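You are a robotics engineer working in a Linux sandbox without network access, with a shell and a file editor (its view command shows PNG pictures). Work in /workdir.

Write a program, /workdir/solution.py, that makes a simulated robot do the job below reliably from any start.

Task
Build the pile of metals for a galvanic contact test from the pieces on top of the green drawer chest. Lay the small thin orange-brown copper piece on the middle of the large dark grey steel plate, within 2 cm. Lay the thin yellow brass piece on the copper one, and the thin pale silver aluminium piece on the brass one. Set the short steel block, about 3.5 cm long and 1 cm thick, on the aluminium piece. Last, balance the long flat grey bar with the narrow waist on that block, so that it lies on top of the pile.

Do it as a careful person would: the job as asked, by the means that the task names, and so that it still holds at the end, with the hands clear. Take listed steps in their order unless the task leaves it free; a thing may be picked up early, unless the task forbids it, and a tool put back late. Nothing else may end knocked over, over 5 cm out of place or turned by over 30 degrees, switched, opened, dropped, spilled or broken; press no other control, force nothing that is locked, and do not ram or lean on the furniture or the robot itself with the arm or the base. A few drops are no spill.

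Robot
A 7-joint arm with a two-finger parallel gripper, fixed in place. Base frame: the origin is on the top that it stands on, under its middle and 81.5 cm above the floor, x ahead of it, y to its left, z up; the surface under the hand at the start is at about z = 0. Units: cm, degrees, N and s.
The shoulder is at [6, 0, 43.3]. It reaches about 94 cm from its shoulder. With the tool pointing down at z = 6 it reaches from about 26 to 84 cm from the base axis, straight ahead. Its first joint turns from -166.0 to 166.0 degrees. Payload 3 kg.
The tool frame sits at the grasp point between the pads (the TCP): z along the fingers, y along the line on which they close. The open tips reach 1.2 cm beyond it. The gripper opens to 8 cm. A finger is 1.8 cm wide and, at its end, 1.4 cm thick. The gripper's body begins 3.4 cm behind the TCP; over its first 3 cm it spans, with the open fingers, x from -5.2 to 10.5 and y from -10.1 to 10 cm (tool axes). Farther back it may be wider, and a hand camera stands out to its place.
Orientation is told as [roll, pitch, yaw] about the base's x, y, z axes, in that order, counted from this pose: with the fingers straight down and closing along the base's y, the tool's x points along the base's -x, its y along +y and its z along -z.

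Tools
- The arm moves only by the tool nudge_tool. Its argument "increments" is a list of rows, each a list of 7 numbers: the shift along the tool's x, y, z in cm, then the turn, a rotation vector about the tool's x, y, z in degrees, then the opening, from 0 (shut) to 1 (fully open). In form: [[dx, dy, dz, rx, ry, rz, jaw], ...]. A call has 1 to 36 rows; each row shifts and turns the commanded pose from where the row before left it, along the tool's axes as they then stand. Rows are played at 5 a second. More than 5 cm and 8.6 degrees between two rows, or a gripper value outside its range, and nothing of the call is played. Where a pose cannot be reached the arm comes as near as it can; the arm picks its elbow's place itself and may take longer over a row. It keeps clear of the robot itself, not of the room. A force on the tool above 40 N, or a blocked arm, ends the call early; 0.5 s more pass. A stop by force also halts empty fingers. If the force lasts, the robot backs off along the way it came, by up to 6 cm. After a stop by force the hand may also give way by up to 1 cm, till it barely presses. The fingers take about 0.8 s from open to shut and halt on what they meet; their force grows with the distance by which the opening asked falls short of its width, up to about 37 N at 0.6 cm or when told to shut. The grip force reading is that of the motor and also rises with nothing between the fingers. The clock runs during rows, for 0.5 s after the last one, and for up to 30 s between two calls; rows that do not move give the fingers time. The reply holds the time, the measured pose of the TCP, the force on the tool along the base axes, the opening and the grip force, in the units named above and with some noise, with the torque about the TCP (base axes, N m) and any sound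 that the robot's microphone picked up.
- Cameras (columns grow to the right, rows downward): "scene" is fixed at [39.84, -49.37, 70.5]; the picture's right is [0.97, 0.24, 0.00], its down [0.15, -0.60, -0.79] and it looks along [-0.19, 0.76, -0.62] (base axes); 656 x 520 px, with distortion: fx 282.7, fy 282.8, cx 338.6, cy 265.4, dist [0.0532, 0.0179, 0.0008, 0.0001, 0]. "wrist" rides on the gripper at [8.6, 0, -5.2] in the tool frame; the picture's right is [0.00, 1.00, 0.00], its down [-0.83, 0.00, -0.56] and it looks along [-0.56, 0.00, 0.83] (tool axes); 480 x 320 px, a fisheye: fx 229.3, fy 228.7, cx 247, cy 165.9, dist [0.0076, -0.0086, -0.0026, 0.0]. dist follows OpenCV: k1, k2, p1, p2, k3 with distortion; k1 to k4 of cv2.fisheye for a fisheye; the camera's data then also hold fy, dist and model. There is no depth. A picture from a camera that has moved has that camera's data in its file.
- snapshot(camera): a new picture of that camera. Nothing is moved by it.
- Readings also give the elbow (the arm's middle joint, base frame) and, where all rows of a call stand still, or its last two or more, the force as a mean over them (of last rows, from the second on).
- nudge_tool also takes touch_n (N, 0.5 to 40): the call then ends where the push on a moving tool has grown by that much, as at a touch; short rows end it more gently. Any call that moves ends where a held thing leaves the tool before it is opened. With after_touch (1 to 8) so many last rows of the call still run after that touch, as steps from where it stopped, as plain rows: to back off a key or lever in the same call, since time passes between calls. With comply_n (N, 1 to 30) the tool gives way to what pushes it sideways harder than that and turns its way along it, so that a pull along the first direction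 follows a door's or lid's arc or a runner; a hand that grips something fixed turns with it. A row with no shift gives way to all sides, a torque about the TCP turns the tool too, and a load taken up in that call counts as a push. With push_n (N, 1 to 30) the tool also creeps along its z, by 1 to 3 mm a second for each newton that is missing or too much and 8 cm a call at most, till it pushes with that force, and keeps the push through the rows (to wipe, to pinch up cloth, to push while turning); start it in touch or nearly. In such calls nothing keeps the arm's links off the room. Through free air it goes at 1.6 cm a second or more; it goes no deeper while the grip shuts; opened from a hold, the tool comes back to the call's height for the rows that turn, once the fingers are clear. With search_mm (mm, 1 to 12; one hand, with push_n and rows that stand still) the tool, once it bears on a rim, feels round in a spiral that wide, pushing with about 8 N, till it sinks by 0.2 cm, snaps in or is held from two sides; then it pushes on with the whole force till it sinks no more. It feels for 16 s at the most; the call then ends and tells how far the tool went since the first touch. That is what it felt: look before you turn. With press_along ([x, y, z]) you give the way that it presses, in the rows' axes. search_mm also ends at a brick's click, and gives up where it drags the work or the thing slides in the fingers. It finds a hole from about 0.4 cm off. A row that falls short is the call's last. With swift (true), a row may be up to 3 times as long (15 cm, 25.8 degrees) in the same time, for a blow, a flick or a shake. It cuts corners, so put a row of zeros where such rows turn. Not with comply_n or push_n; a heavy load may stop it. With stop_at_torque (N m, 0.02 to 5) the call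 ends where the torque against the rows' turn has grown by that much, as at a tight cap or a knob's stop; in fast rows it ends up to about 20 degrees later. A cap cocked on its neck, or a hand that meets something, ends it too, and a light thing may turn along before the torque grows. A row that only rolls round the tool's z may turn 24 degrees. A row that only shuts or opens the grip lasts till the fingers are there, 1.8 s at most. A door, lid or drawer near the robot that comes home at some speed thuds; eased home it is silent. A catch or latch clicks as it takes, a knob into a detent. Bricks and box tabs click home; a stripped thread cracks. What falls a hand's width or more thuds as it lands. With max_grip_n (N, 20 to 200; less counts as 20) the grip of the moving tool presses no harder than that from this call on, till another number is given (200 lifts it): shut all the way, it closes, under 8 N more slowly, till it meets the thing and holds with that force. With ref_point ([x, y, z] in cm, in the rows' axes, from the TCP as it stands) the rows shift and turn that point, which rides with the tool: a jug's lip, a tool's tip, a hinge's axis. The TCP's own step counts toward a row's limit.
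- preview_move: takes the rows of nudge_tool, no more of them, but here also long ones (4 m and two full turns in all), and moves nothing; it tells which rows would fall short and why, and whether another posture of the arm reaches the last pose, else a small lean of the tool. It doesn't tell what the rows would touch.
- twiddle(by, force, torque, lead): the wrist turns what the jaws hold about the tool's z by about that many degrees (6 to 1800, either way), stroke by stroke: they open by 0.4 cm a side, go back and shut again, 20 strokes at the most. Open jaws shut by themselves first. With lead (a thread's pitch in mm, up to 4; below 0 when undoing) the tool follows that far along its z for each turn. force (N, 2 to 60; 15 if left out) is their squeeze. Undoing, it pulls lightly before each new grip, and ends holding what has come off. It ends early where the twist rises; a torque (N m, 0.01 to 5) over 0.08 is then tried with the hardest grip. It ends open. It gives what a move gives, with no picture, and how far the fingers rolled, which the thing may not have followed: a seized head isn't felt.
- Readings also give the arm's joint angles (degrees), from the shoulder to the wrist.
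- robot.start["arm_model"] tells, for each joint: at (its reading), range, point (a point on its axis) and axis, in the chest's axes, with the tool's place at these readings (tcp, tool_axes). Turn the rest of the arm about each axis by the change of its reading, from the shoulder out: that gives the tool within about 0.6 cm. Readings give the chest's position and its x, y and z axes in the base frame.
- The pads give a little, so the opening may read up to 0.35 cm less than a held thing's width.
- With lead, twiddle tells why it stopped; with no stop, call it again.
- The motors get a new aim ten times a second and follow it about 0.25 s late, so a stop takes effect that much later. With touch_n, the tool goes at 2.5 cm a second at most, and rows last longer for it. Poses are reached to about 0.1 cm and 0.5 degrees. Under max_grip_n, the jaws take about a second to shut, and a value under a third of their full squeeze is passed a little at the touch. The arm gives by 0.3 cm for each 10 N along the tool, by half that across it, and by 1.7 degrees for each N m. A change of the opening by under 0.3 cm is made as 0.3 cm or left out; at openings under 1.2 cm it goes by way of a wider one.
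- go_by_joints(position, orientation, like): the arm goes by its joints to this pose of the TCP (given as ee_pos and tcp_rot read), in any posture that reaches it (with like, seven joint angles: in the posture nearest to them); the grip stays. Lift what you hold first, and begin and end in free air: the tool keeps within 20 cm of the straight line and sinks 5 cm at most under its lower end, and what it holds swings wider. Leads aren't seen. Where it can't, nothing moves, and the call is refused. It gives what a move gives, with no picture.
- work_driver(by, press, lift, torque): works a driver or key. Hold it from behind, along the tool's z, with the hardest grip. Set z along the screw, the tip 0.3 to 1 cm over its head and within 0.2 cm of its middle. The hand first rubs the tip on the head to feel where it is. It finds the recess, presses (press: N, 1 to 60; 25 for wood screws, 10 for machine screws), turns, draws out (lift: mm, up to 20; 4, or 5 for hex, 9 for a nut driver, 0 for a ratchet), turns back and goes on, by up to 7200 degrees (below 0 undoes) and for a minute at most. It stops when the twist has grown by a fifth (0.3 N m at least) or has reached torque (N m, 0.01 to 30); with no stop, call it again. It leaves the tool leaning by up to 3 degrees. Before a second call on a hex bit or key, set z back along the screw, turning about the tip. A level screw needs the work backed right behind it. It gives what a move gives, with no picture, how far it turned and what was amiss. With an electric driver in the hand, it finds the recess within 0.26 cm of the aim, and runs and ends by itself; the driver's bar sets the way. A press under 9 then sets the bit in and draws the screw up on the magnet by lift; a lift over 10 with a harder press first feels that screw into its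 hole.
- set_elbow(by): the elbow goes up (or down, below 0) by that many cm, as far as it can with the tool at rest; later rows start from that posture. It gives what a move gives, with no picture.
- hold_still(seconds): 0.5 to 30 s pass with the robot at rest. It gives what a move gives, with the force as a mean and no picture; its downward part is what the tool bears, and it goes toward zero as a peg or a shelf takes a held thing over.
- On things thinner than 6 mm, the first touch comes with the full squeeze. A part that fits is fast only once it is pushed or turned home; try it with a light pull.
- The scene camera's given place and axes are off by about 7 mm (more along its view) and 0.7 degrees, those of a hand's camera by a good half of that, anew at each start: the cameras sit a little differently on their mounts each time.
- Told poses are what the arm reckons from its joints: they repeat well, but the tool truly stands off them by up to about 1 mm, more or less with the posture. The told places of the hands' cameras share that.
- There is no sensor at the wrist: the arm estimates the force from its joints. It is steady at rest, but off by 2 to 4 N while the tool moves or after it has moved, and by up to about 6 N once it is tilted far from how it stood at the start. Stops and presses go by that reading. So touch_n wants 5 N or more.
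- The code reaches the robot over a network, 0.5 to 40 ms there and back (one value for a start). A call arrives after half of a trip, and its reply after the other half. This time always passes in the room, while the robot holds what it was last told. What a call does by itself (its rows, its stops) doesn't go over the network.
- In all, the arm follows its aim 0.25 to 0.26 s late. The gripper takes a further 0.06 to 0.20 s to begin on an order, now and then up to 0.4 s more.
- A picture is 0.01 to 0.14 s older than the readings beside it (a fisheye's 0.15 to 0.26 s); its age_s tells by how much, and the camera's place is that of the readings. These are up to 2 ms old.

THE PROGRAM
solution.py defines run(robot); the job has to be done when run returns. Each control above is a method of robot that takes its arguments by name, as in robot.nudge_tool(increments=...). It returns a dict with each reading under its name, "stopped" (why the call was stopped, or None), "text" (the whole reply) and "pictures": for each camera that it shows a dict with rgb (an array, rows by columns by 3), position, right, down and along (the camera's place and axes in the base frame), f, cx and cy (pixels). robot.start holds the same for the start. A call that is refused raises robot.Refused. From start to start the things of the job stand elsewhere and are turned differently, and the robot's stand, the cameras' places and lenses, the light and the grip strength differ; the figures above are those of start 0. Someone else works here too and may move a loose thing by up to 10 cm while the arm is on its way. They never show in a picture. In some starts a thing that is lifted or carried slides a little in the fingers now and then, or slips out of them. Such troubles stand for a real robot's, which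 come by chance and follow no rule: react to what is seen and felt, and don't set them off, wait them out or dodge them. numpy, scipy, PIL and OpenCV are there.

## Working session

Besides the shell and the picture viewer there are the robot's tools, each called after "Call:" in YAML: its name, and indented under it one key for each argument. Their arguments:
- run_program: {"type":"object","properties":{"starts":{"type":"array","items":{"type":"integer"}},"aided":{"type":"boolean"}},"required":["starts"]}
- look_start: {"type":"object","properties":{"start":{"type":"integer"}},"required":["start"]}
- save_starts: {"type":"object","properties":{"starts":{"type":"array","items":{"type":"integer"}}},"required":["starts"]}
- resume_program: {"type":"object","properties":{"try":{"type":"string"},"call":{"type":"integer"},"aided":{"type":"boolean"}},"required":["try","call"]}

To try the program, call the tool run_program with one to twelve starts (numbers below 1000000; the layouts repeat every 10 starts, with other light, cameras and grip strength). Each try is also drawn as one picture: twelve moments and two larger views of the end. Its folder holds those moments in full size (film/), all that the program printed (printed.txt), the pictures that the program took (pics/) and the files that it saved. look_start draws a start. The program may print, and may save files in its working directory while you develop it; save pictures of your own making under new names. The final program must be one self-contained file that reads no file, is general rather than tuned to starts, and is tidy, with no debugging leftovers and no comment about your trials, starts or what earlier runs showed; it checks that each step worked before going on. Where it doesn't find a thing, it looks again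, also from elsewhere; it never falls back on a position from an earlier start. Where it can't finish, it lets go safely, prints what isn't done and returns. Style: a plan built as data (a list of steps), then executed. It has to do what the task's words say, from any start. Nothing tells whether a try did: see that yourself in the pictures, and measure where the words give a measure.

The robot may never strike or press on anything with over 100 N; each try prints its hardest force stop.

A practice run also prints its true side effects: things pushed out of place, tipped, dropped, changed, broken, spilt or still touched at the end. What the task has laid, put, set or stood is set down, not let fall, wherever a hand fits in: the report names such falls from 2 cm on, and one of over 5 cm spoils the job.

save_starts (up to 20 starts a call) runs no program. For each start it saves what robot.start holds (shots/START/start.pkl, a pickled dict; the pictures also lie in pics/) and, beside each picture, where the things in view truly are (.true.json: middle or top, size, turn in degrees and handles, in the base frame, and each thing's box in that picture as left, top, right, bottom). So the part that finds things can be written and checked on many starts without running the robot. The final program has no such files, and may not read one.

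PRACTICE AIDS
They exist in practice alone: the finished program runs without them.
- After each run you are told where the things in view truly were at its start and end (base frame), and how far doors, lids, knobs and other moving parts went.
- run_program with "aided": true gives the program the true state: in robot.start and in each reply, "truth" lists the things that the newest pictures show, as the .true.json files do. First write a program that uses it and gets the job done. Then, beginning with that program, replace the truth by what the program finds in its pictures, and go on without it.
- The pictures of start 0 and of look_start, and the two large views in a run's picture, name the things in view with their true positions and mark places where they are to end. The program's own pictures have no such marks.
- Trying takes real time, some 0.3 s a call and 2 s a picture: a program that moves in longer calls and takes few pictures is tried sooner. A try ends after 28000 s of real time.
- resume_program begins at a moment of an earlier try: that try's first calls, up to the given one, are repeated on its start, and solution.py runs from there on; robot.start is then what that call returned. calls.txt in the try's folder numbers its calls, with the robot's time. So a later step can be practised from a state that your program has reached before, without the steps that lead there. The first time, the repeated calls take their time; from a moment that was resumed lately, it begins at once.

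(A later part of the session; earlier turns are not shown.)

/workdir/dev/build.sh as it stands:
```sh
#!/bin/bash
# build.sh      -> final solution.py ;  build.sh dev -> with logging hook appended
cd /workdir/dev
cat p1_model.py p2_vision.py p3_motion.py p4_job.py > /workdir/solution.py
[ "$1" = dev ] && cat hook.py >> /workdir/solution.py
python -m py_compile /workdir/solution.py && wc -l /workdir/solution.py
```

```bash
cd /workdir/dev; cat p4_job.py hook.py
```

```text
# ---------------------------------------------------------------- the job

SURE = 0.36             # the score from which an outline counts as found
CARRY_HEIGHT = 3.6      # of a carried piece's underside: just over the pile
TRAVEL_HEIGHT = 13.0    # of the empty hand
SETBACKS_ALLOWED = 20
SURVEY = [(0.0, 8, -90), (1.0, 8, -90), (0.9, 0, 0), (0.0, 0, 0),      # (share of the way out,
          (0.0, -8, 90), (1.0, -6, 90), (0.7, 0, 180), (-0.1, 0, 180)]  # place across, yaw)


def at_height(pose, z):
    return pose + (z - pose[2]) * UP


class Job:
    """Knows where the things lie and what the hand holds, and carries out steps."""

    def __init__(self, robot):
        self.arm = Arm(robot)
        self.mount = None
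        self.things = {}
        self.held, self.hold, self.grip_width = None, None, 0.0
        self.failures = Counter()
        self.surveys = 0
        pictures, elbow = robot.start["pictures"], np.array(robot.start["elbow"])
        joints = [SHOULDER * (1, 1, 0.4), SHOULDER, elbow, self.arm.pose[:3] + (0, 0, WRIST_BACK)]
        links = np.array([(*point, 8.0) for start, end in zip(joints, joints[1:])
                          for point in np.linspace(start, end, 6)])
        self.top = find_top([self.view(pictures["wrist"]), self.view(pictures["scene"], links)],
                            bearing(complex(*self.arm.pose[:2])))

    # ---- getting about

    def load(self):
        return self.hold.load(self.held) if self.held else NO_LOAD

    def room(self, opening, load=NO_LOAD, above=-1.0, without=None):
        """The obstacles that reach above a height."""
        return Room(self.top, [thing for kind, thing in self.things.items()
                               if thing.top > above + 0.1 and kind != without], opening, load)

    def move(self, goal, pace):
        self.arm.move(goal, pace)
        self.check_grip()

    def check_grip(self):
        if self.held and self.arm.width < self.held.width - 0.5:
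            raise Setback(f"the {self.held.name} slipped out of the fingers")

    def travel(self, goal):
        """Go round the obstacles to a goal: low with a load, and high above them without."""
        room, start = self.room(self.arm.width, self.load()), self.arm.pose
        stops = []
        if not self.held and distance(at_height(start, goal[2]), goal) > 4:
            stops = [at_height(pose, TRAVEL_HEIGHT) for pose in (start, goal) if pose[2] < TRAVEL_HEIGHT - 1
                     and room.gap(pose, at_height(pose, TRAVEL_HEIGHT)) > min(room.gap(pose), 0) - 0.1]
        for stop in stops + [goal]:
            for pose in room.route(self.arm.pose, stop, headroom=0 if self.held else 8):
                self.glide(room, pose, 2.0 if self.held or pose[2] < TRAVEL_HEIGHT - 1 else 4.0)

    def glide(self, room, goal, pace):
        """Move straight to a goal; near the wall in stages, swinging the forearm away from it."""
        stages = np.linspace(self.arm.pose, goal, int(distance(self.arm.pose, goal) / 6) + 2)[1:]
        away = np.sign(self.top.wall)
        safe = np.logical_and.accumulate(room.forearm_gap(stages, -35) > 0)
        for stage in stages[max(safe.sum() - 1, 0):]:
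            for swings in itertools.count():
                if room.forearm_gap(np.array([stage]), away * self.arm.swivel)[0] > -0.2:
                    break
                if swings == 8:
                    raise Setback("the forearm does not get clear of the wall")
                self.arm.swing(18 * away)
            self.move(stage, pace)

    def over_top(self, share, across, z, yaw):
        """A pose over the top's middle line, a share of the way out to its far end."""
        along = 45 + share * np.clip(self.top.far - 62, 5, 25)
        place = (along + 1j * ((self.top.left + self.top.right) / 2 + across)) * turn(self.top.yaw)
        return hand_pose(place, z, bearing(place) + np.clip(yaw - bearing(place), -100, 188))

    def go_home(self, yaw):
        """Bring the empty hand high over the middle of the top, and straighten the arm there."""
        self.travel(self.over_top(0, 0, 24, self.arm.pose[3]))
        self.arm.set_opening(FULL_OPENING)
        self.arm.straighten(self.over_top(0, 0, 24, yaw))

    # ---- looking

    def view(self, camera, others=NO_LOAD):
        """A picture just taken, with what the hand, the base and other balls hide left out."""
        balls = np.vstack([finger_balls(self.arm.width), HAND])
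        hand = np.c_[placed(balls, self.arm.pose)[0], balls[:, 3]]
        return View(camera, np.vstack([hand, BASE_BALLS, others]), self.mount)

    def survey(self):
        """Look over the whole top, from other places each time, and note where the things lie."""
        z, change = ((24, 0), (21, 15), (26, -15))[self.surveys % 3]
        self.surveys += 1
        poses = [self.over_top(share, across, z, self.top.yaw + yaw + change)
                 for share, across, yaw in SURVEY]
        self.go_home(poses[0][3])
        views = []
        for pose in poses:
            self.travel(pose)
            views.append(self.view(self.arm.picture()))
        if self.mount is None:
            self.calibrate(views)
        self.take_stock(views)

    def calibrate(self, views):
        mount = find_mount(views, self.top)
        if mount is None:
            raise Setback("the small pieces are not to be seen")
        for view in views:
            view.remount(mount)
        top = find_wall(views, find_top(views, self.top.yaw))
        if top is None:
            raise Setback("the wall behind the chest is not to be seen")
        self.mount, self.top = mount, top

    def take_stock(self, views):
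        """Find all things anew.  What lay in the pile and is now covered is taken to be there."""
        pile = [self.things[step.piece] for step in PLAN[:self.steps_done()]]
        tape = find_tape(views, self.top)
        if tape:
            self.things[TAPE] = tape
        plate = self.find(PLATE, views, [])
        if plate is None:
            raise Setback(f"the {PLATE.name} is not to be seen")
        pile = [carried_along(thing, self.things[PLATE], plate) for thing in pile]
        self.things = {kind: thing for kind, thing in ((TAPE, self.things.get(TAPE)), (PLATE, plate))
                       if thing}
        for step in reversed(PLAN):
            old = next((thing for thing in pile if thing.kind == step.piece), None)
            if old and any(thing.z > old.top - 0.1 and abs(thing.place - old.place) < 2
                           for thing in self.things.values()):
                thing = self.find(step.piece, views, [plate] + pile, look_closer=False) or old
            else:
                thing = self.find(step.piece, views, [plate] + pile)
            if thing:
                self.things[step.piece] = thing

    def find(self, kind, views, supports, look_closer=True):
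        """A thing on the top or on one of the supports, or None.  Faint ones get a closer look."""
        matches = search(kind, views, self.top, supports)
        if matches and matches[0][1] > SURE:
            return matches[0][0]
        for guess, _ in matches[:4 * look_closer]:
            thing = self.inspect(guess, hand_pose(guess.place, guess.z, bearing(guess.place) + 180))
            if thing:
                return thing
        return None

    def inspect(self, thing, near):
        """Look closely at a thing, from near a pose and then from elsewhere; None if it is gone."""
        if self.held:
            heights, tilt = [CARRY_HEIGHT + self.hold.height], self.hold.tilt
        else:
            heights, tilt = thing.top + np.array([6.0, 10.0]) + thing.kind.length / 4, 0.0
        lookouts = self.room(self.arm.width, self.load()).lookouts(
            thing, at_height(near, heights[0]), heights, tilt)
        for _ in range(2):
            if len(lookouts) == 0:
                break
            self.travel(lookouts[0])
            camera = self.arm.picture()
            self.check_grip()
            hidden = NO_LOAD
            if self.held:
                self.measure_hold(View(camera, BASE_BALLS, self.mount))
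                hidden = thing_balls(self.hold.piece(self.held, self.arm.pose).box(), 0.3, inflate=True)
            views = [self.view(camera, hidden)]
            found, score = fit(thing, views, reach=(1.5, 1.5), twist=8)
            if score > SURE and colour_of(found, views) == thing.kind.colour:
                return found
            lookouts = lookouts[abs(lookouts[:, 3] - lookouts[0, 3]) > 40]
        return None

    def confirm(self, kind, near):
        """Bring the place of a thing up to date by a close look."""
        thing = self.inspect(self.known(kind), near)
        if thing is None:
            raise Setback(f"the {kind.name} is no longer where it was")
        self.things[kind] = thing
        return thing

    def known(self, kind):
        if kind not in self.things:
            raise Setback(f"the {kind.name} is not to be seen")
        return self.things[kind]

    def measure_hold(self, view):
        """Note how the piece now sits in the fingers, where the picture shows it."""
        pose = self.arm.pose
        along_pads = (0.15, 1.2) if self.hold.angle % 180 else (2.0, 0.15)
        piece, score = fit(self.hold.piece(self.held, pose), [view], along_pads, twist=2)
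        if score > SURE:
            self.hold = replace(self.hold, offset=(piece.place - complex(*pose[:2])) * turn(-pose[3]))

    def holds_good(self, step):
        """Whether a step's piece lies on the middle of its support."""
        piece, support = self.things.get(step.piece), self.things.get(step.onto)
        return bool(piece and support and abs(piece.z - support.top) < 0.1
                    and abs(piece.place - support.place) < step.within)

    def steps_done(self):
        return len(list(itertools.takewhile(self.holds_good, PLAN)))

    # ---- choosing

    def choose_hold(self, piece, support):
        """The best way to take a piece that is to go on a support: (hold, way in)."""
        best_cost, best = np.inf, None
        for cost, hold in holds_for(piece.kind):
            if cost >= best_cost:
                break
            room = self.room(hold.opening, above=piece.z)
            shut = self.room(hold.opening - 1, above=piece.z, without=piece.kind)
            if min(room.gap(hold.pose(piece)), shut.gap(hold.pose(piece))) < 0:
                continue
            gap, way = room.way_in(hold.pose(piece))
            if gap < 0:
                continue
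            cost += 8 * max(0.6 - gap, 0) + 6 * self.failures[piece.kind, hold.angle % 180, hold.tilt]
            cost += 0.005 * abs(way[0][3] - bearing(piece.place) - 45)
            if support and not hold.awkward:
                cost += self.choose_target(piece.kind, hold, support)[0]
            if cost < best_cost:
                best_cost, best = cost, (hold, way)
        if best is None:
            raise Setback(f"the hand does not fit at the {piece.kind.name}")
        return best

    def clearance(self, target, hold):
        """The room to spare when a held piece is brought down to a target and let go."""
        room = self.room(hold.opening, hold.load(target.kind), above=target.z, without=target.kind)
        return room.gap(hold.pose(replace(target, z=CARRY_HEIGHT)), hold.pose(target))

    def choose_target(self, kind, hold, support):
        """Where a held piece is to lie on its support, best along it: (cost, target or None)."""
        along = self.pile_yaw(support) if support.kind == PLATE else support.yaw
        best = 30.0, None
        for cost, change in ((0, 0), (0, 180), (6, 15), (6, -15), (6, 165), (6, -165), (8, 90), (8, -90),
                             (12, 45), (12, -45), (12, 135), (12, -135)):
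            if cost < best[0]:
                target = Thing(kind, support.place, along + change, support.top)
                gap = self.clearance(target, hold)
                cost += 4 * max(1 - gap, 0) + 0.005 * abs(hold.pose(target)[3] - bearing(target.place) - 45)
                if gap > 0 and cost < best[0]:
                    best = cost, target
        return best

    def pile_yaw(self, plate):
        """The direction for the pile that leaves the hand and the bar most room."""
        hold = holds_for(BAR)[0][1]
        return max((plate.yaw + change for change in (0, 90, 20, -20, 70, -70, 45, -45)),
                   key=lambda yaw: min(2.0, max(
                       self.clearance(Thing(BAR, plate.place, yaw + flip, plate.top + 1.5), hold)
                       for flip in (0, 180))))

    def free_spot(self):
        """The nearest place on the top where the held piece lies in the open."""
        pose, half = self.arm.pose, self.held.length / 2
        places = top_grid(self.top, 2.0).ravel()
        points = spots(places, 0.0)
        spare = np.min([self.top.inside(points) - 4] + [box_distance(points, thing.box()) - 2.5
                                                        for thing in self.things.values()], axis=0)
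        room = self.room(FULL_OPENING)
        for place in sorted(places[spare > half], key=lambda place: abs(place - complex(*pose[:2]))):
            around = [hand_pose(place, TIP_AHEAD, bearing(place) + yaw) for yaw in range(-45, 136, 45)]
            if room.gaps(around).min() > 0.5:
                for change in (0, 30, -30, 60, -60, 90, -90):
                    target = Thing(self.held, place, pose[3] + change - self.hold.angle)
                    if self.clearance(target, self.hold) > 0:
                        return target
        raise Setback(f"there is no free spot for the {self.held.name}")

    # ---- handling

    def pick_up(self, kind, support=None):
        pose = self.choose_hold(self.known(kind), support)[1][-1]
        self.go_home(pose[3])
        piece = self.confirm(kind, near=pose)
        hold, (entry, above, pose) = self.choose_hold(piece, support)
        self.failures[kind, hold.angle % 180, hold.tilt] += 1
        self.arm.set_opening(hold.opening)
        self.travel(entry)
        self.move(above, 0.8)
        on_pile = piece.z > PLATE.thick + 0.1
        if self.arm.touch_down(pose[2], pose[2] + 0.05 if on_pile else hold.height - 0.5):
            self.move(self.arm.pose + 0.08 * UP, 0.1)
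        self.arm.set_opening(0.0)
        span = kind.length if hold.angle % 180 == 90 else kind.width
        least, most = (kind.width, hold.opening - 0.6) if hold.awkward else (span, span)
        if not least - 0.5 < self.arm.width < most + 0.35:
            self.arm.set_opening(hold.opening)
            self.move(entry, 0.8)
            raise Setback(f"the fingers did not close on the {kind.name}")
        self.failures[kind, hold.angle % 180, hold.tilt] -= 1
        self.held, self.hold = kind, replace(hold, height=self.arm.pose[2] - piece.z)
        del self.things[kind]
        self.move(above, 0.3)
        self.move(entry, 0.8)

    def set_down(self, target):
        """Lower the held piece by touch on to its target, and let go."""
        self.travel(self.hold.pose(replace(target, z=CARRY_HEIGHT)))
        pose = self.hold.pose(target)
        self.move(pose + 0.6 * UP, 0.6)
        touched = self.arm.touch_down(pose[2], pose[2] - 0.6)
        self.check_grip()
        if target.z > 0 and not (touched and -0.25 < self.arm.pose[2] - pose[2] < 0.7):
            self.move(pose + 2 * UP, 0.6)
            raise Setback(f"the {self.held.name} did not come to rest at the right height")
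        self.move(self.arm.pose + 0.08 * UP, 0.1)
        self.arm.set_opening(self.hold.opening)
        self.things[self.held], self.held = target, None
        self.move(self.arm.pose + 3 * UP, 0.6)

    def put_aside(self):
        """Free the hand: what it still holds is set down in the open."""
        if self.held and self.arm.width < self.held.width - 0.5:
            self.held = None
        if self.held:
            self.set_down(self.free_spot())

    def target_on(self, support):
        target = self.choose_target(self.held, self.hold, support)[1]
        if self.hold.awkward or target is None:
            raise Setback(f"the {self.held.name} needs a better grip")
        return target

    def carry_out(self, step):
        strays = [self.things[later.piece] for later in PLAN[PLAN.index(step) + 1:]
                  if later.piece in self.things and self.things[later.piece].z > 0]
        if strays:
            self.pick_up(max(strays, key=lambda thing: thing.z).kind)
            raise Setback(f"the {self.held.name} lay in the way")
        self.pick_up(step.piece, self.known(step.onto))
        support = self.confirm(step.onto, near=self.hold.pose(self.target_on(self.known(step.onto))))
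        self.set_down(self.target_on(support))
        self.confirm(step.piece, near=self.arm.pose)
        if not self.holds_good(step):
            raise Setback(f"the {step.piece.name} lies off the middle of the {step.onto.name}")

    def let_go(self):
        """Leave the hand empty and clear, as far as that can be done."""
        with suppress(Setback, self.arm.robot.Refused):
            self.put_aside()
        with suppress(Setback, self.arm.robot.Refused):
            if self.held:
                self.arm.touch_down(self.hold.height, self.hold.height - 0.5)
                self.arm.set_opening(self.hold.opening)
                self.held = None
            self.go_home(self.arm.pose[3])


def run(robot):
    job = Job(robot)
    for _ in range(SETBACKS_ALLOWED):
        try:
            job.put_aside()
            job.survey()
            for step in PLAN[job.steps_done():]:
                job.carry_out(step)
                print(f"The {step.piece.name} lies on the {step.onto.name}.")
            break
        except (Setback, robot.Refused) as setback:
            print(f"Looking again: {setback}.")
    job.let_go()
    for step in PLAN[job.steps_done():]:
        print(f"Not done: the {step.piece.name} is not on the {step.onto.name}.")


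# ======== dev hook (not part of the final program)
import pickle as _pk, time as _tm
_log = open('log.txt', 'w', buffering=1)
def _say(*a): _log.write(' '.join(str(x) for x in a) + '\n')
_N = {'copper coupon': COPPER, 'brass coupon': BRASS, 'aluminium coupon': ALUMINIUM, 'mould base plate': PLATE, 'gauge block': BLOCK, 'tensile bar': BAR, 'tape measure': TAPE}
_truth = {}
_state = {'job': None, 'n': 0, 'last': None}
def _fmt(t): return '%s(%.2f %.2f y%.1f z%.2f)' % (t.kind.name[:7], t.place.real, t.place.imag, t.yaw, t.z) if t else 'None'
def _err(t):
    r = _truth.get(t.kind) if t else None
    if not r: return ''
    d = t.place - r.place
    return 'err(%.2f %.2f y%.1f z%.2f)' % (d.real, d.imag, wrap(t.yaw - r.yaw, 180), t.z - r.z)
def _arm_gap(j, r):
    m = j.arm.robot.start['arm_model']; pts = np.array(m['point']); ax = np.array(m['axis']); ax = ax / np.linalg.norm(ax, axis=1)[:, None]
    R = np.eye(3); t = np.zeros(3); P = []; A = []
    for i in range(7):
        P.append(R @ pts[i] + t + SHOULDER * (0, 0, 1)); A.append(R @ ax[i])
        Ri = Rotation.from_rotvec(ax[i] * (r['joint angles'][i] - m['at'][i]), degrees=True).as_matrix(); t = t + R @ (pts[i] - Ri @ pts[i]); R = R @ Ri
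    return (j.top.before_wall(np.array([P[5] - b * A[4] + a * A[5] for b, a in ARM_BALLS])) - ARM_RADII).min()
class _Proxy:
    def __init__(s, r): s._r = r; s.start = r.start; s.Refused = r.Refused; s._see(r.start)
    def _see(s, r):
        for t in r.get('truth') or []:
            if t['name'] in _N:
                k = _N[t['name']]; new = Thing(k, complex(*t['centre'][:2]), t['yaw'], t['foot_top_z'][0]); old = _truth.get(k)
                if old and (abs(old.place - new.place) > .05 or abs(wrap(old.yaw - new.yaw, 180)) > 1 or abs(old.z - new.z) > .05) and not (_state['job'] and _state['job'].held == k):
                    _say('   TRUTH moved', _fmt(old), '->', _fmt(new), t['foot_top_z'])
                _truth[k] = new
    def __getattr__(s, name):
        def call(**k):
            r = getattr(s._r, name)(**k); s._see(r); _state['n'] += 1
            if name == 'snapshot':
                j = _state['job']
                _pk.dump(dict(cam=r['pictures'][k['camera']], truth=r.get('truth'), last=_state['last'], mount=j.mount, top=vars(j.top), held=j.held and j.held.name,
                              hold=j.hold and vars(j.hold)), open('snap%03d.pkl' % _state['n'], 'wb'))
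                _say(_state['n'], 'snapshot')
            elif 'ee_pos' in r:
                _state['last'] = {a: b for a, b in r.items() if a not in ('pictures', 'truth')}
                if name != 'hold_still':
                    j = _state['job']
                    _say(_state['n'], name[:5], len(k.get('increments', [])), 'touch' * ('touch_n' in k), r['ee_pos'], r['tcp_rot'], 'F', r['contact_force'], 'w', r['width'], r['grip_force'],
                         [round(x) for x in r['joint angles']], 'wall %.1f' % _arm_gap(j, r), [l for l in r['text'].split('\n') if 'leant' in l or 'touch' in l] or '', 't', r['clock'], (r['stopped'] or '')[:75], r.get('sound') or '')
            return r
        return call
def _wrap(cls, name, before=None, after=None):
    f = getattr(cls, name)
    def g(self, *a, **k):
        if before: before(self, *a, **k)
        r = f(self, *a, **k)
        if after: after(self, r, *a, **k)
        return r
    setattr(cls, name, g)
_wrap(Job, '__init__', before=lambda j, r: _state.update(job=None), after=lambda j, r, *a: (_state.update(job=j), _say('TOP', j.top)))
_wrap(Job, 'calibrate', after=lambda j, r, *a: _say('CALIB', j.mount.round(2), j.top))
_wrap(Job, 'take_stock', after=lambda j, r, *a: [_say('STOCK', _fmt(t), _err(t)) for t in j.things.values()])
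_wrap(Job, 'choose_hold', after=lambda j, r, p, s: _say('HOLD', p.kind.name, r[0], np.round(r[1][0] - r[1][2], 1)))
_wrap(Job, 'set_down', before=lambda j, t: _say('SET', _fmt(t), j.hold, j.hold.pose(t).round(2)))
_wrap(Arm, 'move', after=lambda a, r, goal, pace: distance(a.pose, goal) > .15 and _say('   miss', (a.pose - goal).round(2)))
_fit, _search = fit, search
def fit(guess, views, reach=(0.6, 0.6), twist=6.0):
    t, s = _fit(guess, views, reach, twist)
    if max(reach) > 1: _say('   FIT', _fmt(t), 'score %.2f' % s, colour_of(t, views), 'moved %.2f' % abs(t.place - guess.place), _err(t))
    return t, s
def search(kind, views, top, supports):
    m = _search(kind, views, top, supports)
    _say('   SEARCH', ' | '.join('%s %.2f' % (_fmt(t), s) for t, s in m[:3]))
    return m
_print = print
def print(*a): _say('PRINT', *a); _print(*a)
_run = run
def run(robot):
    t = _tm.process_time(); _run(_Proxy(robot)); _say('cpu', _tm.process_time() - t)
```

```bash
cd /workdir/dev; cat off.py fake.py; ./build.sh dev
```

```text
import pickle,glob,time,sys,os
exec(open('/workdir/dev/p1_model.py').read()+open('/workdir/dev/p2_vision.py').read()+open('/workdir/dev/p3_motion.py').read()+open('/workdir/dev/p4_job.py').read())
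import geo
def pose_of(r):
    R=Rotation.from_euler('xyz',r['tcp_rot'],degrees=True); yaw,tilt,_=R.as_euler('ZYX',degrees=True); return np.array([*r['ee_pos'],yaw,tilt])
def blocked(r):
    b=np.vstack([finger_balls(r['width']),HAND]); p=pose_of(r)
    return np.vstack([np.c_[placed(b,p)[0],b[:,3]],thing_balls(STAND,1.7),thing_balls(ROBOT_FOOT,4)])
def start_views(d):
    p=pose_of(d); m,_=arm_shape(p[None],0); e=np.array(d['elbow'])
    arm=np.vstack([np.c_[np.linspace(m[0,0],e,6),np.full(6,8)],np.c_[np.linspace(e,SHOULDER,5),np.full(5,8)],np.c_[np.linspace(SHOULDER,SHOULDER-(0,0,24),5),np.full(5,8)]])
    return [View(d['pictures']['scene'],np.vstack([blocked(d),arm])),View(d['pictures']['wrist'],blocked(d))],np.degrees(np.arctan2(p[1],p[0]))
NAMES={'copper coupon':COPPER,'brass coupon':BRASS,'aluminium coupon':ALUMINIUM,'mould base plate':PLATE,'gauge block':BLOCK,'tensile bar':BAR,'tape measure':TAPE}
def true_things(lst): return {NAMES[t['name']]:Thing(NAMES[t['name']],complex(*t['centre'][:2]),t['yaw'],t['foot_top_z'][0]) for t in lst if t['name'] in NAMES}
def err(a,b): return '(%.2f %.2f %.1f)'%((a.place-b.place).real,(a.place-b.place).imag,wrap(a.yaw-b.yaw,180))
def load_snap(path):
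    d=pickle.load(open(path,'rb')); d['T']=true_things(d['truth'] or []); d['view']=View(d['cam'],blocked(d['last']),d.get('mount')); return d
def draw(view,things,scale=2,mask=True):
    im=cv2.resize(view.camera['rgb'],None,fx=scale,fy=scale,interpolation=cv2.INTER_CUBIC).copy()
    if mask:
        cs,_=cv2.findContours(cv2.resize(view.free,None,fx=scale,fy=scale,interpolation=0),cv2.RETR_LIST,cv2.CHAIN_APPROX_SIMPLE); cv2.drawContours(im,cs,-1,(255,0,255),1)
    for t,c in things:
        for p in view.project(spots(t.place+outline(t.kind,.3)[0]*turn(t.yaw),t.top)): cv2.circle(im,tuple(((p+.5)*scale-.5).round().astype(int).tolist()),1,c,-1)
    return im
def montage(ims,cols,path='/workdir/view/a.png'):
    ims=list(ims); ims+=[ims[0]*0]*(-len(ims)%cols)
    cv2.imwrite(path,np.vstack([np.hstack(ims[i:i+cols]) for i in range(0,len(ims),cols)])[...,::-1])
"""kinematic dry run of the planner with true places"""
from off import *
class Ref(Exception): pass
class FakeRobot:
    Refused=Ref
    def __init__(s,d): s.start=d
def dry(d,T,top,verbose=True):
    world=dict(T); log=[]
    def setpose(arm,p):
        arm.reading=dict(arm.reading,ee_pos=list(p[:3]),tcp_rot=list(Rotation.from_euler('ZY',p[3:],degrees=True).as_euler('xyz',degrees=True)),stopped=None)
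    J={}
    def move(arm,goal,pace):
        rows=np.array(arm.rows(goal,pace)); assert np.linalg.norm(rows[:,:3],axis=1).max()<=5 and np.linalg.norm(rows[:,3:6],axis=1).max()<=8.6
        log.append(goal); setpose(arm,goal)
        if verbose>1: print('      move',goal.round(1))
    def touch(arm,e,l): p=arm.pose; p[2]=e; setpose(arm,p); return True
    def opening(arm,o):
        arm.opening=o; job=J['j']; w=o
        if o==0:
            k=min(world,key=lambda k:abs(world[k].place-complex(*arm.pose[:2]))-world[k].z+9*(k==PLATE)); t=world.pop(k); J['k']=k
            a=wrap(arm.pose[3]-t.yaw,180); w=k.length if abs(abs(a)-90)<5 else k.width
            if verbose: print('   grip',k.name,arm.pose.round(1),'angle %.0f'%a)
        elif job.held:
            t=job.hold.piece(job.held,arm.pose); world[job.held]=replace(t,z=max([0]+[q.top for q in world.values() if abs(q.place-t.place)<1]))
            if verbose: print('   release',arm.pose.round(1),'yaw %.0f'%t.yaw)
        arm.reading=dict(arm.reading,width=w)
    Arm.move=move; Arm.touch_down=touch; Arm.set_opening=opening; Arm.straighten=lambda a,p:setpose(a,p); Arm.picture=lambda a:None; Arm.swivel=property(lambda a:np.sign(top.wall)*max(SWIVELS,key=lambda v:Room(top,[],8).forearm_gap(a.pose[None],v)[0])); Job.glide=lambda j,r,g,p:j.move(g,p)
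    def view(job,c,o=None): J['j']=job; return None
    Job.view=view; Job.measure_hold=lambda j,v:None
    import off; off.View=lambda *a:None
    off.find_top=lambda v,t:top; off.find_mount=lambda v,t:0
    Job.calibrate=lambda j,v:None
    def stock(j,v): j.things=dict(world)
    Job.take_stock=stock
    off.fit=lambda t,v,reach=0,twist=0:(world[t.kind],1.); off.colour_of=lambda t,v:t.kind.colour
    out=[]
    off.print=lambda *a:(out.append(a[0]),verbose and print(*a))
    t=time.time(); off.run(FakeRobot(d)); 
    return out,len(log),time.time()-t
if __name__=='__main__':
    for s in map(int,sys.argv[2:]):
        th=geo.truth(s); th.update(geo.truth(s+10))
        for f in glob.glob(f'/workdir/runs/004_start{s}/snap*.pkl'): th.update({t['name']:t for t in pickle.load(open(f,'rb'))['truth']})
        T=true_things(th.values()); sh=5*(s==3)
        print('== start',s); print(dry(geo.start(s),T,Top(geo.ROT[s],85,-18.3+sh,26+sh,30.2+sh),int(sys.argv[1]))[1:])
1336 /workdir/solution.py
```

Call:
run_program:
  starts: [0,3,4]
  aided: true

```text
start 0: the program ran to its end; ended at 1272 s after 1107 calls; force stops 0; side effects: none; picture: runs/009_start0/film.png
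truly, at the start (base frame, cm): copper coupon middle [48.1, 35.9, 0.2], turned -45.0 degrees; mould base plate middle [8.6, 35.6, 0.4], turned -3.0 degrees; brass coupon middle [36.3, 20.1, 0.2], turned -119.0 degrees; aluminium coupon middle [26.6, 9.1, 0.2], turned -99.0 degrees; gauge block middle [15.2, 45.6, 0.5], turned 49.0 degrees; tensile bar middle [34.1, 44.6, 0.2], turned 142.0 degrees; tape measure middle [24.4, 48.2, 3.3], turned 144.0 degrees; specimen archive drawer A2 middle [46.3, 39.4, -11.1], slid to 0.0 (shut 0.0, open 33.5)
truly, at the end (base frame, cm): copper coupon middle [9.1, 36.0, 0.9], turned -72.0 degrees; mould base plate middle [8.6, 35.6, 0.4], turned -3.0 degrees; brass coupon middle [9.1, 36.0, 1.2], turned -72.0 degrees; aluminium coupon middle [9.1, 36.1, 1.5], turned -72.0 degrees; gauge block middle [9.2, 36.0, 2.2], turned 108.0 degrees; tensile bar middle [9.2, 36.0, 2.9], turned 108.0 degrees; tape measure middle [24.2, 48.1, 3.3], turned 141.0 degrees; specimen archive drawer A2 middle [46.3, 39.4, -11.1], slid to 0.0 (shut 0.0, open 33.5)
truly, parts that move: specimen archive drawer A2 slides from 0 (shut) to 335 (open) mm: 0 at the start, 0 to 0 on the way, 0 at the end; specimen archive drawer A4 slides from 0 (shut) to 335 (open) mm: 0 at the start, 0 to 0 on the way, 0 at the end; specimen archive drawer A6 slides from 0 (shut) to 335 (open) mm: 0 at the start, 0 to 0 on the way, 0 at the end; specimen archive drawer A1 slides from 0 (shut) to 335 (open) mm: 0 at the start, 0 to 0 on the way, 0 at the end; specimen archive drawer A3 slides from 0 (shut) to 335 (open) mm: 0 at the start, 0 to 0 on the way, 0 at the end; specimen archive drawer A5 slides from 0 (shut) to 335 (open) mm: 0 at the start, 0 to 0 on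 the way, 0 at the end
Looking again: the fingers did not close on the copper piece.
Looking again: stopped in row 4: the held thing left the tool; the commanded pose is now the measured one.
Looking again: stopped in row 3: the held thing left the tool; the commanded pose is now the measured one.
Looking again: stopped in row 6: the held thing left the tool; the commanded pose is now the measured one.
Looking again: stopped in row 3: the held thing left the tool; the commanded pose is now the measured one.
Looking again: stopped in row 3: the held thing left the tool; the commanded pose is now the measured one.
Looking again: the brass piece needs a better grip.
Looking again: the brass piece slipped out of the fingers.
The brass piece lies on the copper piece.
Looking again: stopped in row 14: the held thing left the tool; the commanded pose is now the measured one.
The aluminium piece lies on the brass piece.
Looking again: the steel block needs a better grip.
Looking again: stopped in row 4: the held thing left the tool; the commanded pose is now the measured one.
The steel block lies on the aluminium piece.
Looking again: stopped in row 3: the held thing left the tool; the commanded pose is now the measured one.
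Looking again: stopped in row 4: the held thing left the tool; the commanded pose is now the measured one.
Looking again: stopped in row 4: the held thing left the tool; the commanded pose is now the measured one.
The flat bar lies on the steel block.

start 3: the program ran to its end; ended at 246 s after 200 calls; force stops 0; side effects: none; picture: runs/009_start3/film.png
truly, at the start (base frame, cm): copper coupon middle [45.7, -10.3, 0.2], turned -90.0 degrees; mould base plate middle [29.6, 9.7, 0.4], turned -17.0 degrees; brass coupon middle [30.1, -9.2, 0.2], turned -75.0 degrees; aluminium coupon middle [27.6, -1.6, 0.2], turned 3.0 degrees; gauge block middle [49.8, 24.8, 0.5], turned 45.0 degrees; tensile bar middle [60.9, 18.6, 0.2], turned 37.0 degrees; tape measure middle [67.0, 27.0, 3.3], turned 39.0 degrees; specimen archive drawer A2 middle [60.6, 0.1, -11.1], slid to 0.0 (shut 0.0, open 33.5); steel coupon middle [46.5, -5.9, -12.5], turned 80.0 degrees
truly, at the end (base frame, cm): copper coupon middle [29.5, 9.6, 0.9], turned 163.0 degrees; mould base plate middle [29.6, 9.7, 0.4], turned -17.0 degrees; brass coupon middle [29.7, 9.4, 1.2], turned 164.0 degrees; aluminium coupon middle [29.5, 9.4, 1.5], turned -16.0 degrees; gauge block middle [29.6, 9.4, 2.2], turned 164.0 degrees; tensile bar middle [29.8, 9.3, 2.9], turned -16.0 degrees; tape measure middle [67.0, 27.0, 3.3], turned 39.0 degrees; specimen archive drawer A2 middle [60.6, 0.1, -11.1], slid to 0.0 (shut 0.0, open 33.5); steel coupon middle [46.5, -5.9, -12.5], turned 80.0 degrees; steel coupon middle [26.8, -5.8, -12.5], turned 71.0 degrees
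truly, parts that move: specimen archive drawer A2 slides from 0 (shut) to 335 (open) mm: 0 at the start, 0 to 0 on the way, 0 at the end; specimen archive drawer A4 slides from 0 (shut) to 335 (open) mm: 0 at the start, 0 to 0 on the way, 0 at the end; specimen archive drawer A1 slides from 0 (shut) to 335 (open) mm: 0 at the start, 0 to 0 on the way, 0 at the end; specimen archive drawer A6 slides from 0 (shut) to 335 (open) mm: 0 at the start, 0 to 0 on the way, 0 at the end; specimen archive drawer A3 slides from 0 (shut) to 335 (open) mm: 0 at the start, 0 to 0 on the way, 0 at the end; specimen archive drawer A5 slides from 0 (shut) to 335 (open) mm: 0 at the start, 0 to 0 on the way, 0 at the end
The copper piece lies on the steel plate.
The brass piece lies on the copper piece.
The aluminium piece lies on the brass piece.
The steel block lies on the aluminium piece.
The flat bar lies on the steel block.

start 4: the program ran to its end; ended at 435 s after 377 calls; force stops 0; side effects: none; picture: runs/009_start4/film.png
truly, at the start (base frame, cm): copper coupon middle [37.6, -11.2, 0.2], turned -90.0 degrees; mould base plate middle [43.6, 20.9, 0.4], turned -147.0 degrees; brass coupon middle [29.0, -15.6, 0.2], turned 134.0 degrees; aluminium coupon middle [26.9, -1.6, 0.2], turned 146.0 degrees; gauge block middle [27.0, 22.1, 0.5], turned -166.0 degrees; tensile bar middle [51.5, -4.9, 0.2], turned 161.0 degrees; tape measure middle [41.1, -4.7, 3.3], turned 164.0 degrees
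truly, at the end (base frame, cm): mould base plate middle [43.6, 20.9, 0.4], turned -147.0 degrees; aluminium coupon middle [43.7, 21.2, 1.5], turned 103.0 degrees; gauge block middle [43.8, 21.2, 2.2], turned -167.0 degrees; tensile bar middle [43.8, 21.3, 2.9], turned 57.0 degrees; tape measure middle [41.1, -4.7, 3.3], turned 164.0 degrees; specimen archive drawer A2 middle [60.6, -4.8, -11.1], slid to 0.0 (shut 0.0, open 33.5)
truly, parts that move: specimen archive drawer A2 slides from 0 (shut) to 335 (open) mm: 0 at the start, 0 to 0 on the way, 0 at the end; specimen archive drawer A1 slides from 0 (shut) to 335 (open) mm: 0 at the start, 0 to 0 on the way, 0 at the end; specimen archive drawer A4 slides from 0 (shut) to 335 (open) mm: 0 at the start, 0 to 0 on the way, 0 at the end; specimen archive drawer A3 slides from 0 (shut) to 335 (open) mm: 0 at the start, 0 to 0 on the way, 0 at the end; specimen archive drawer A6 slides from 0 (shut) to 335 (open) mm: 0 at the start, 0 to 0 on the way, 0 at the end; specimen archive drawer A5 slides from 0 (shut) to 335 (open) mm: 0 at the start, 0 to 0 on the way, 0 at the end
The copper piece lies on the steel plate.
Looking again: stopped in row 4: the held thing left the tool; the commanded pose is now the measured one.
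Looking again: stopped in row 9: the held thing left the tool; the commanded pose is now the measured one.
The brass piece lies on the copper piece.
The aluminium piece lies on the brass piece.
The steel block lies on the aluminium piece.
The flat bar lies on the steel block.
```

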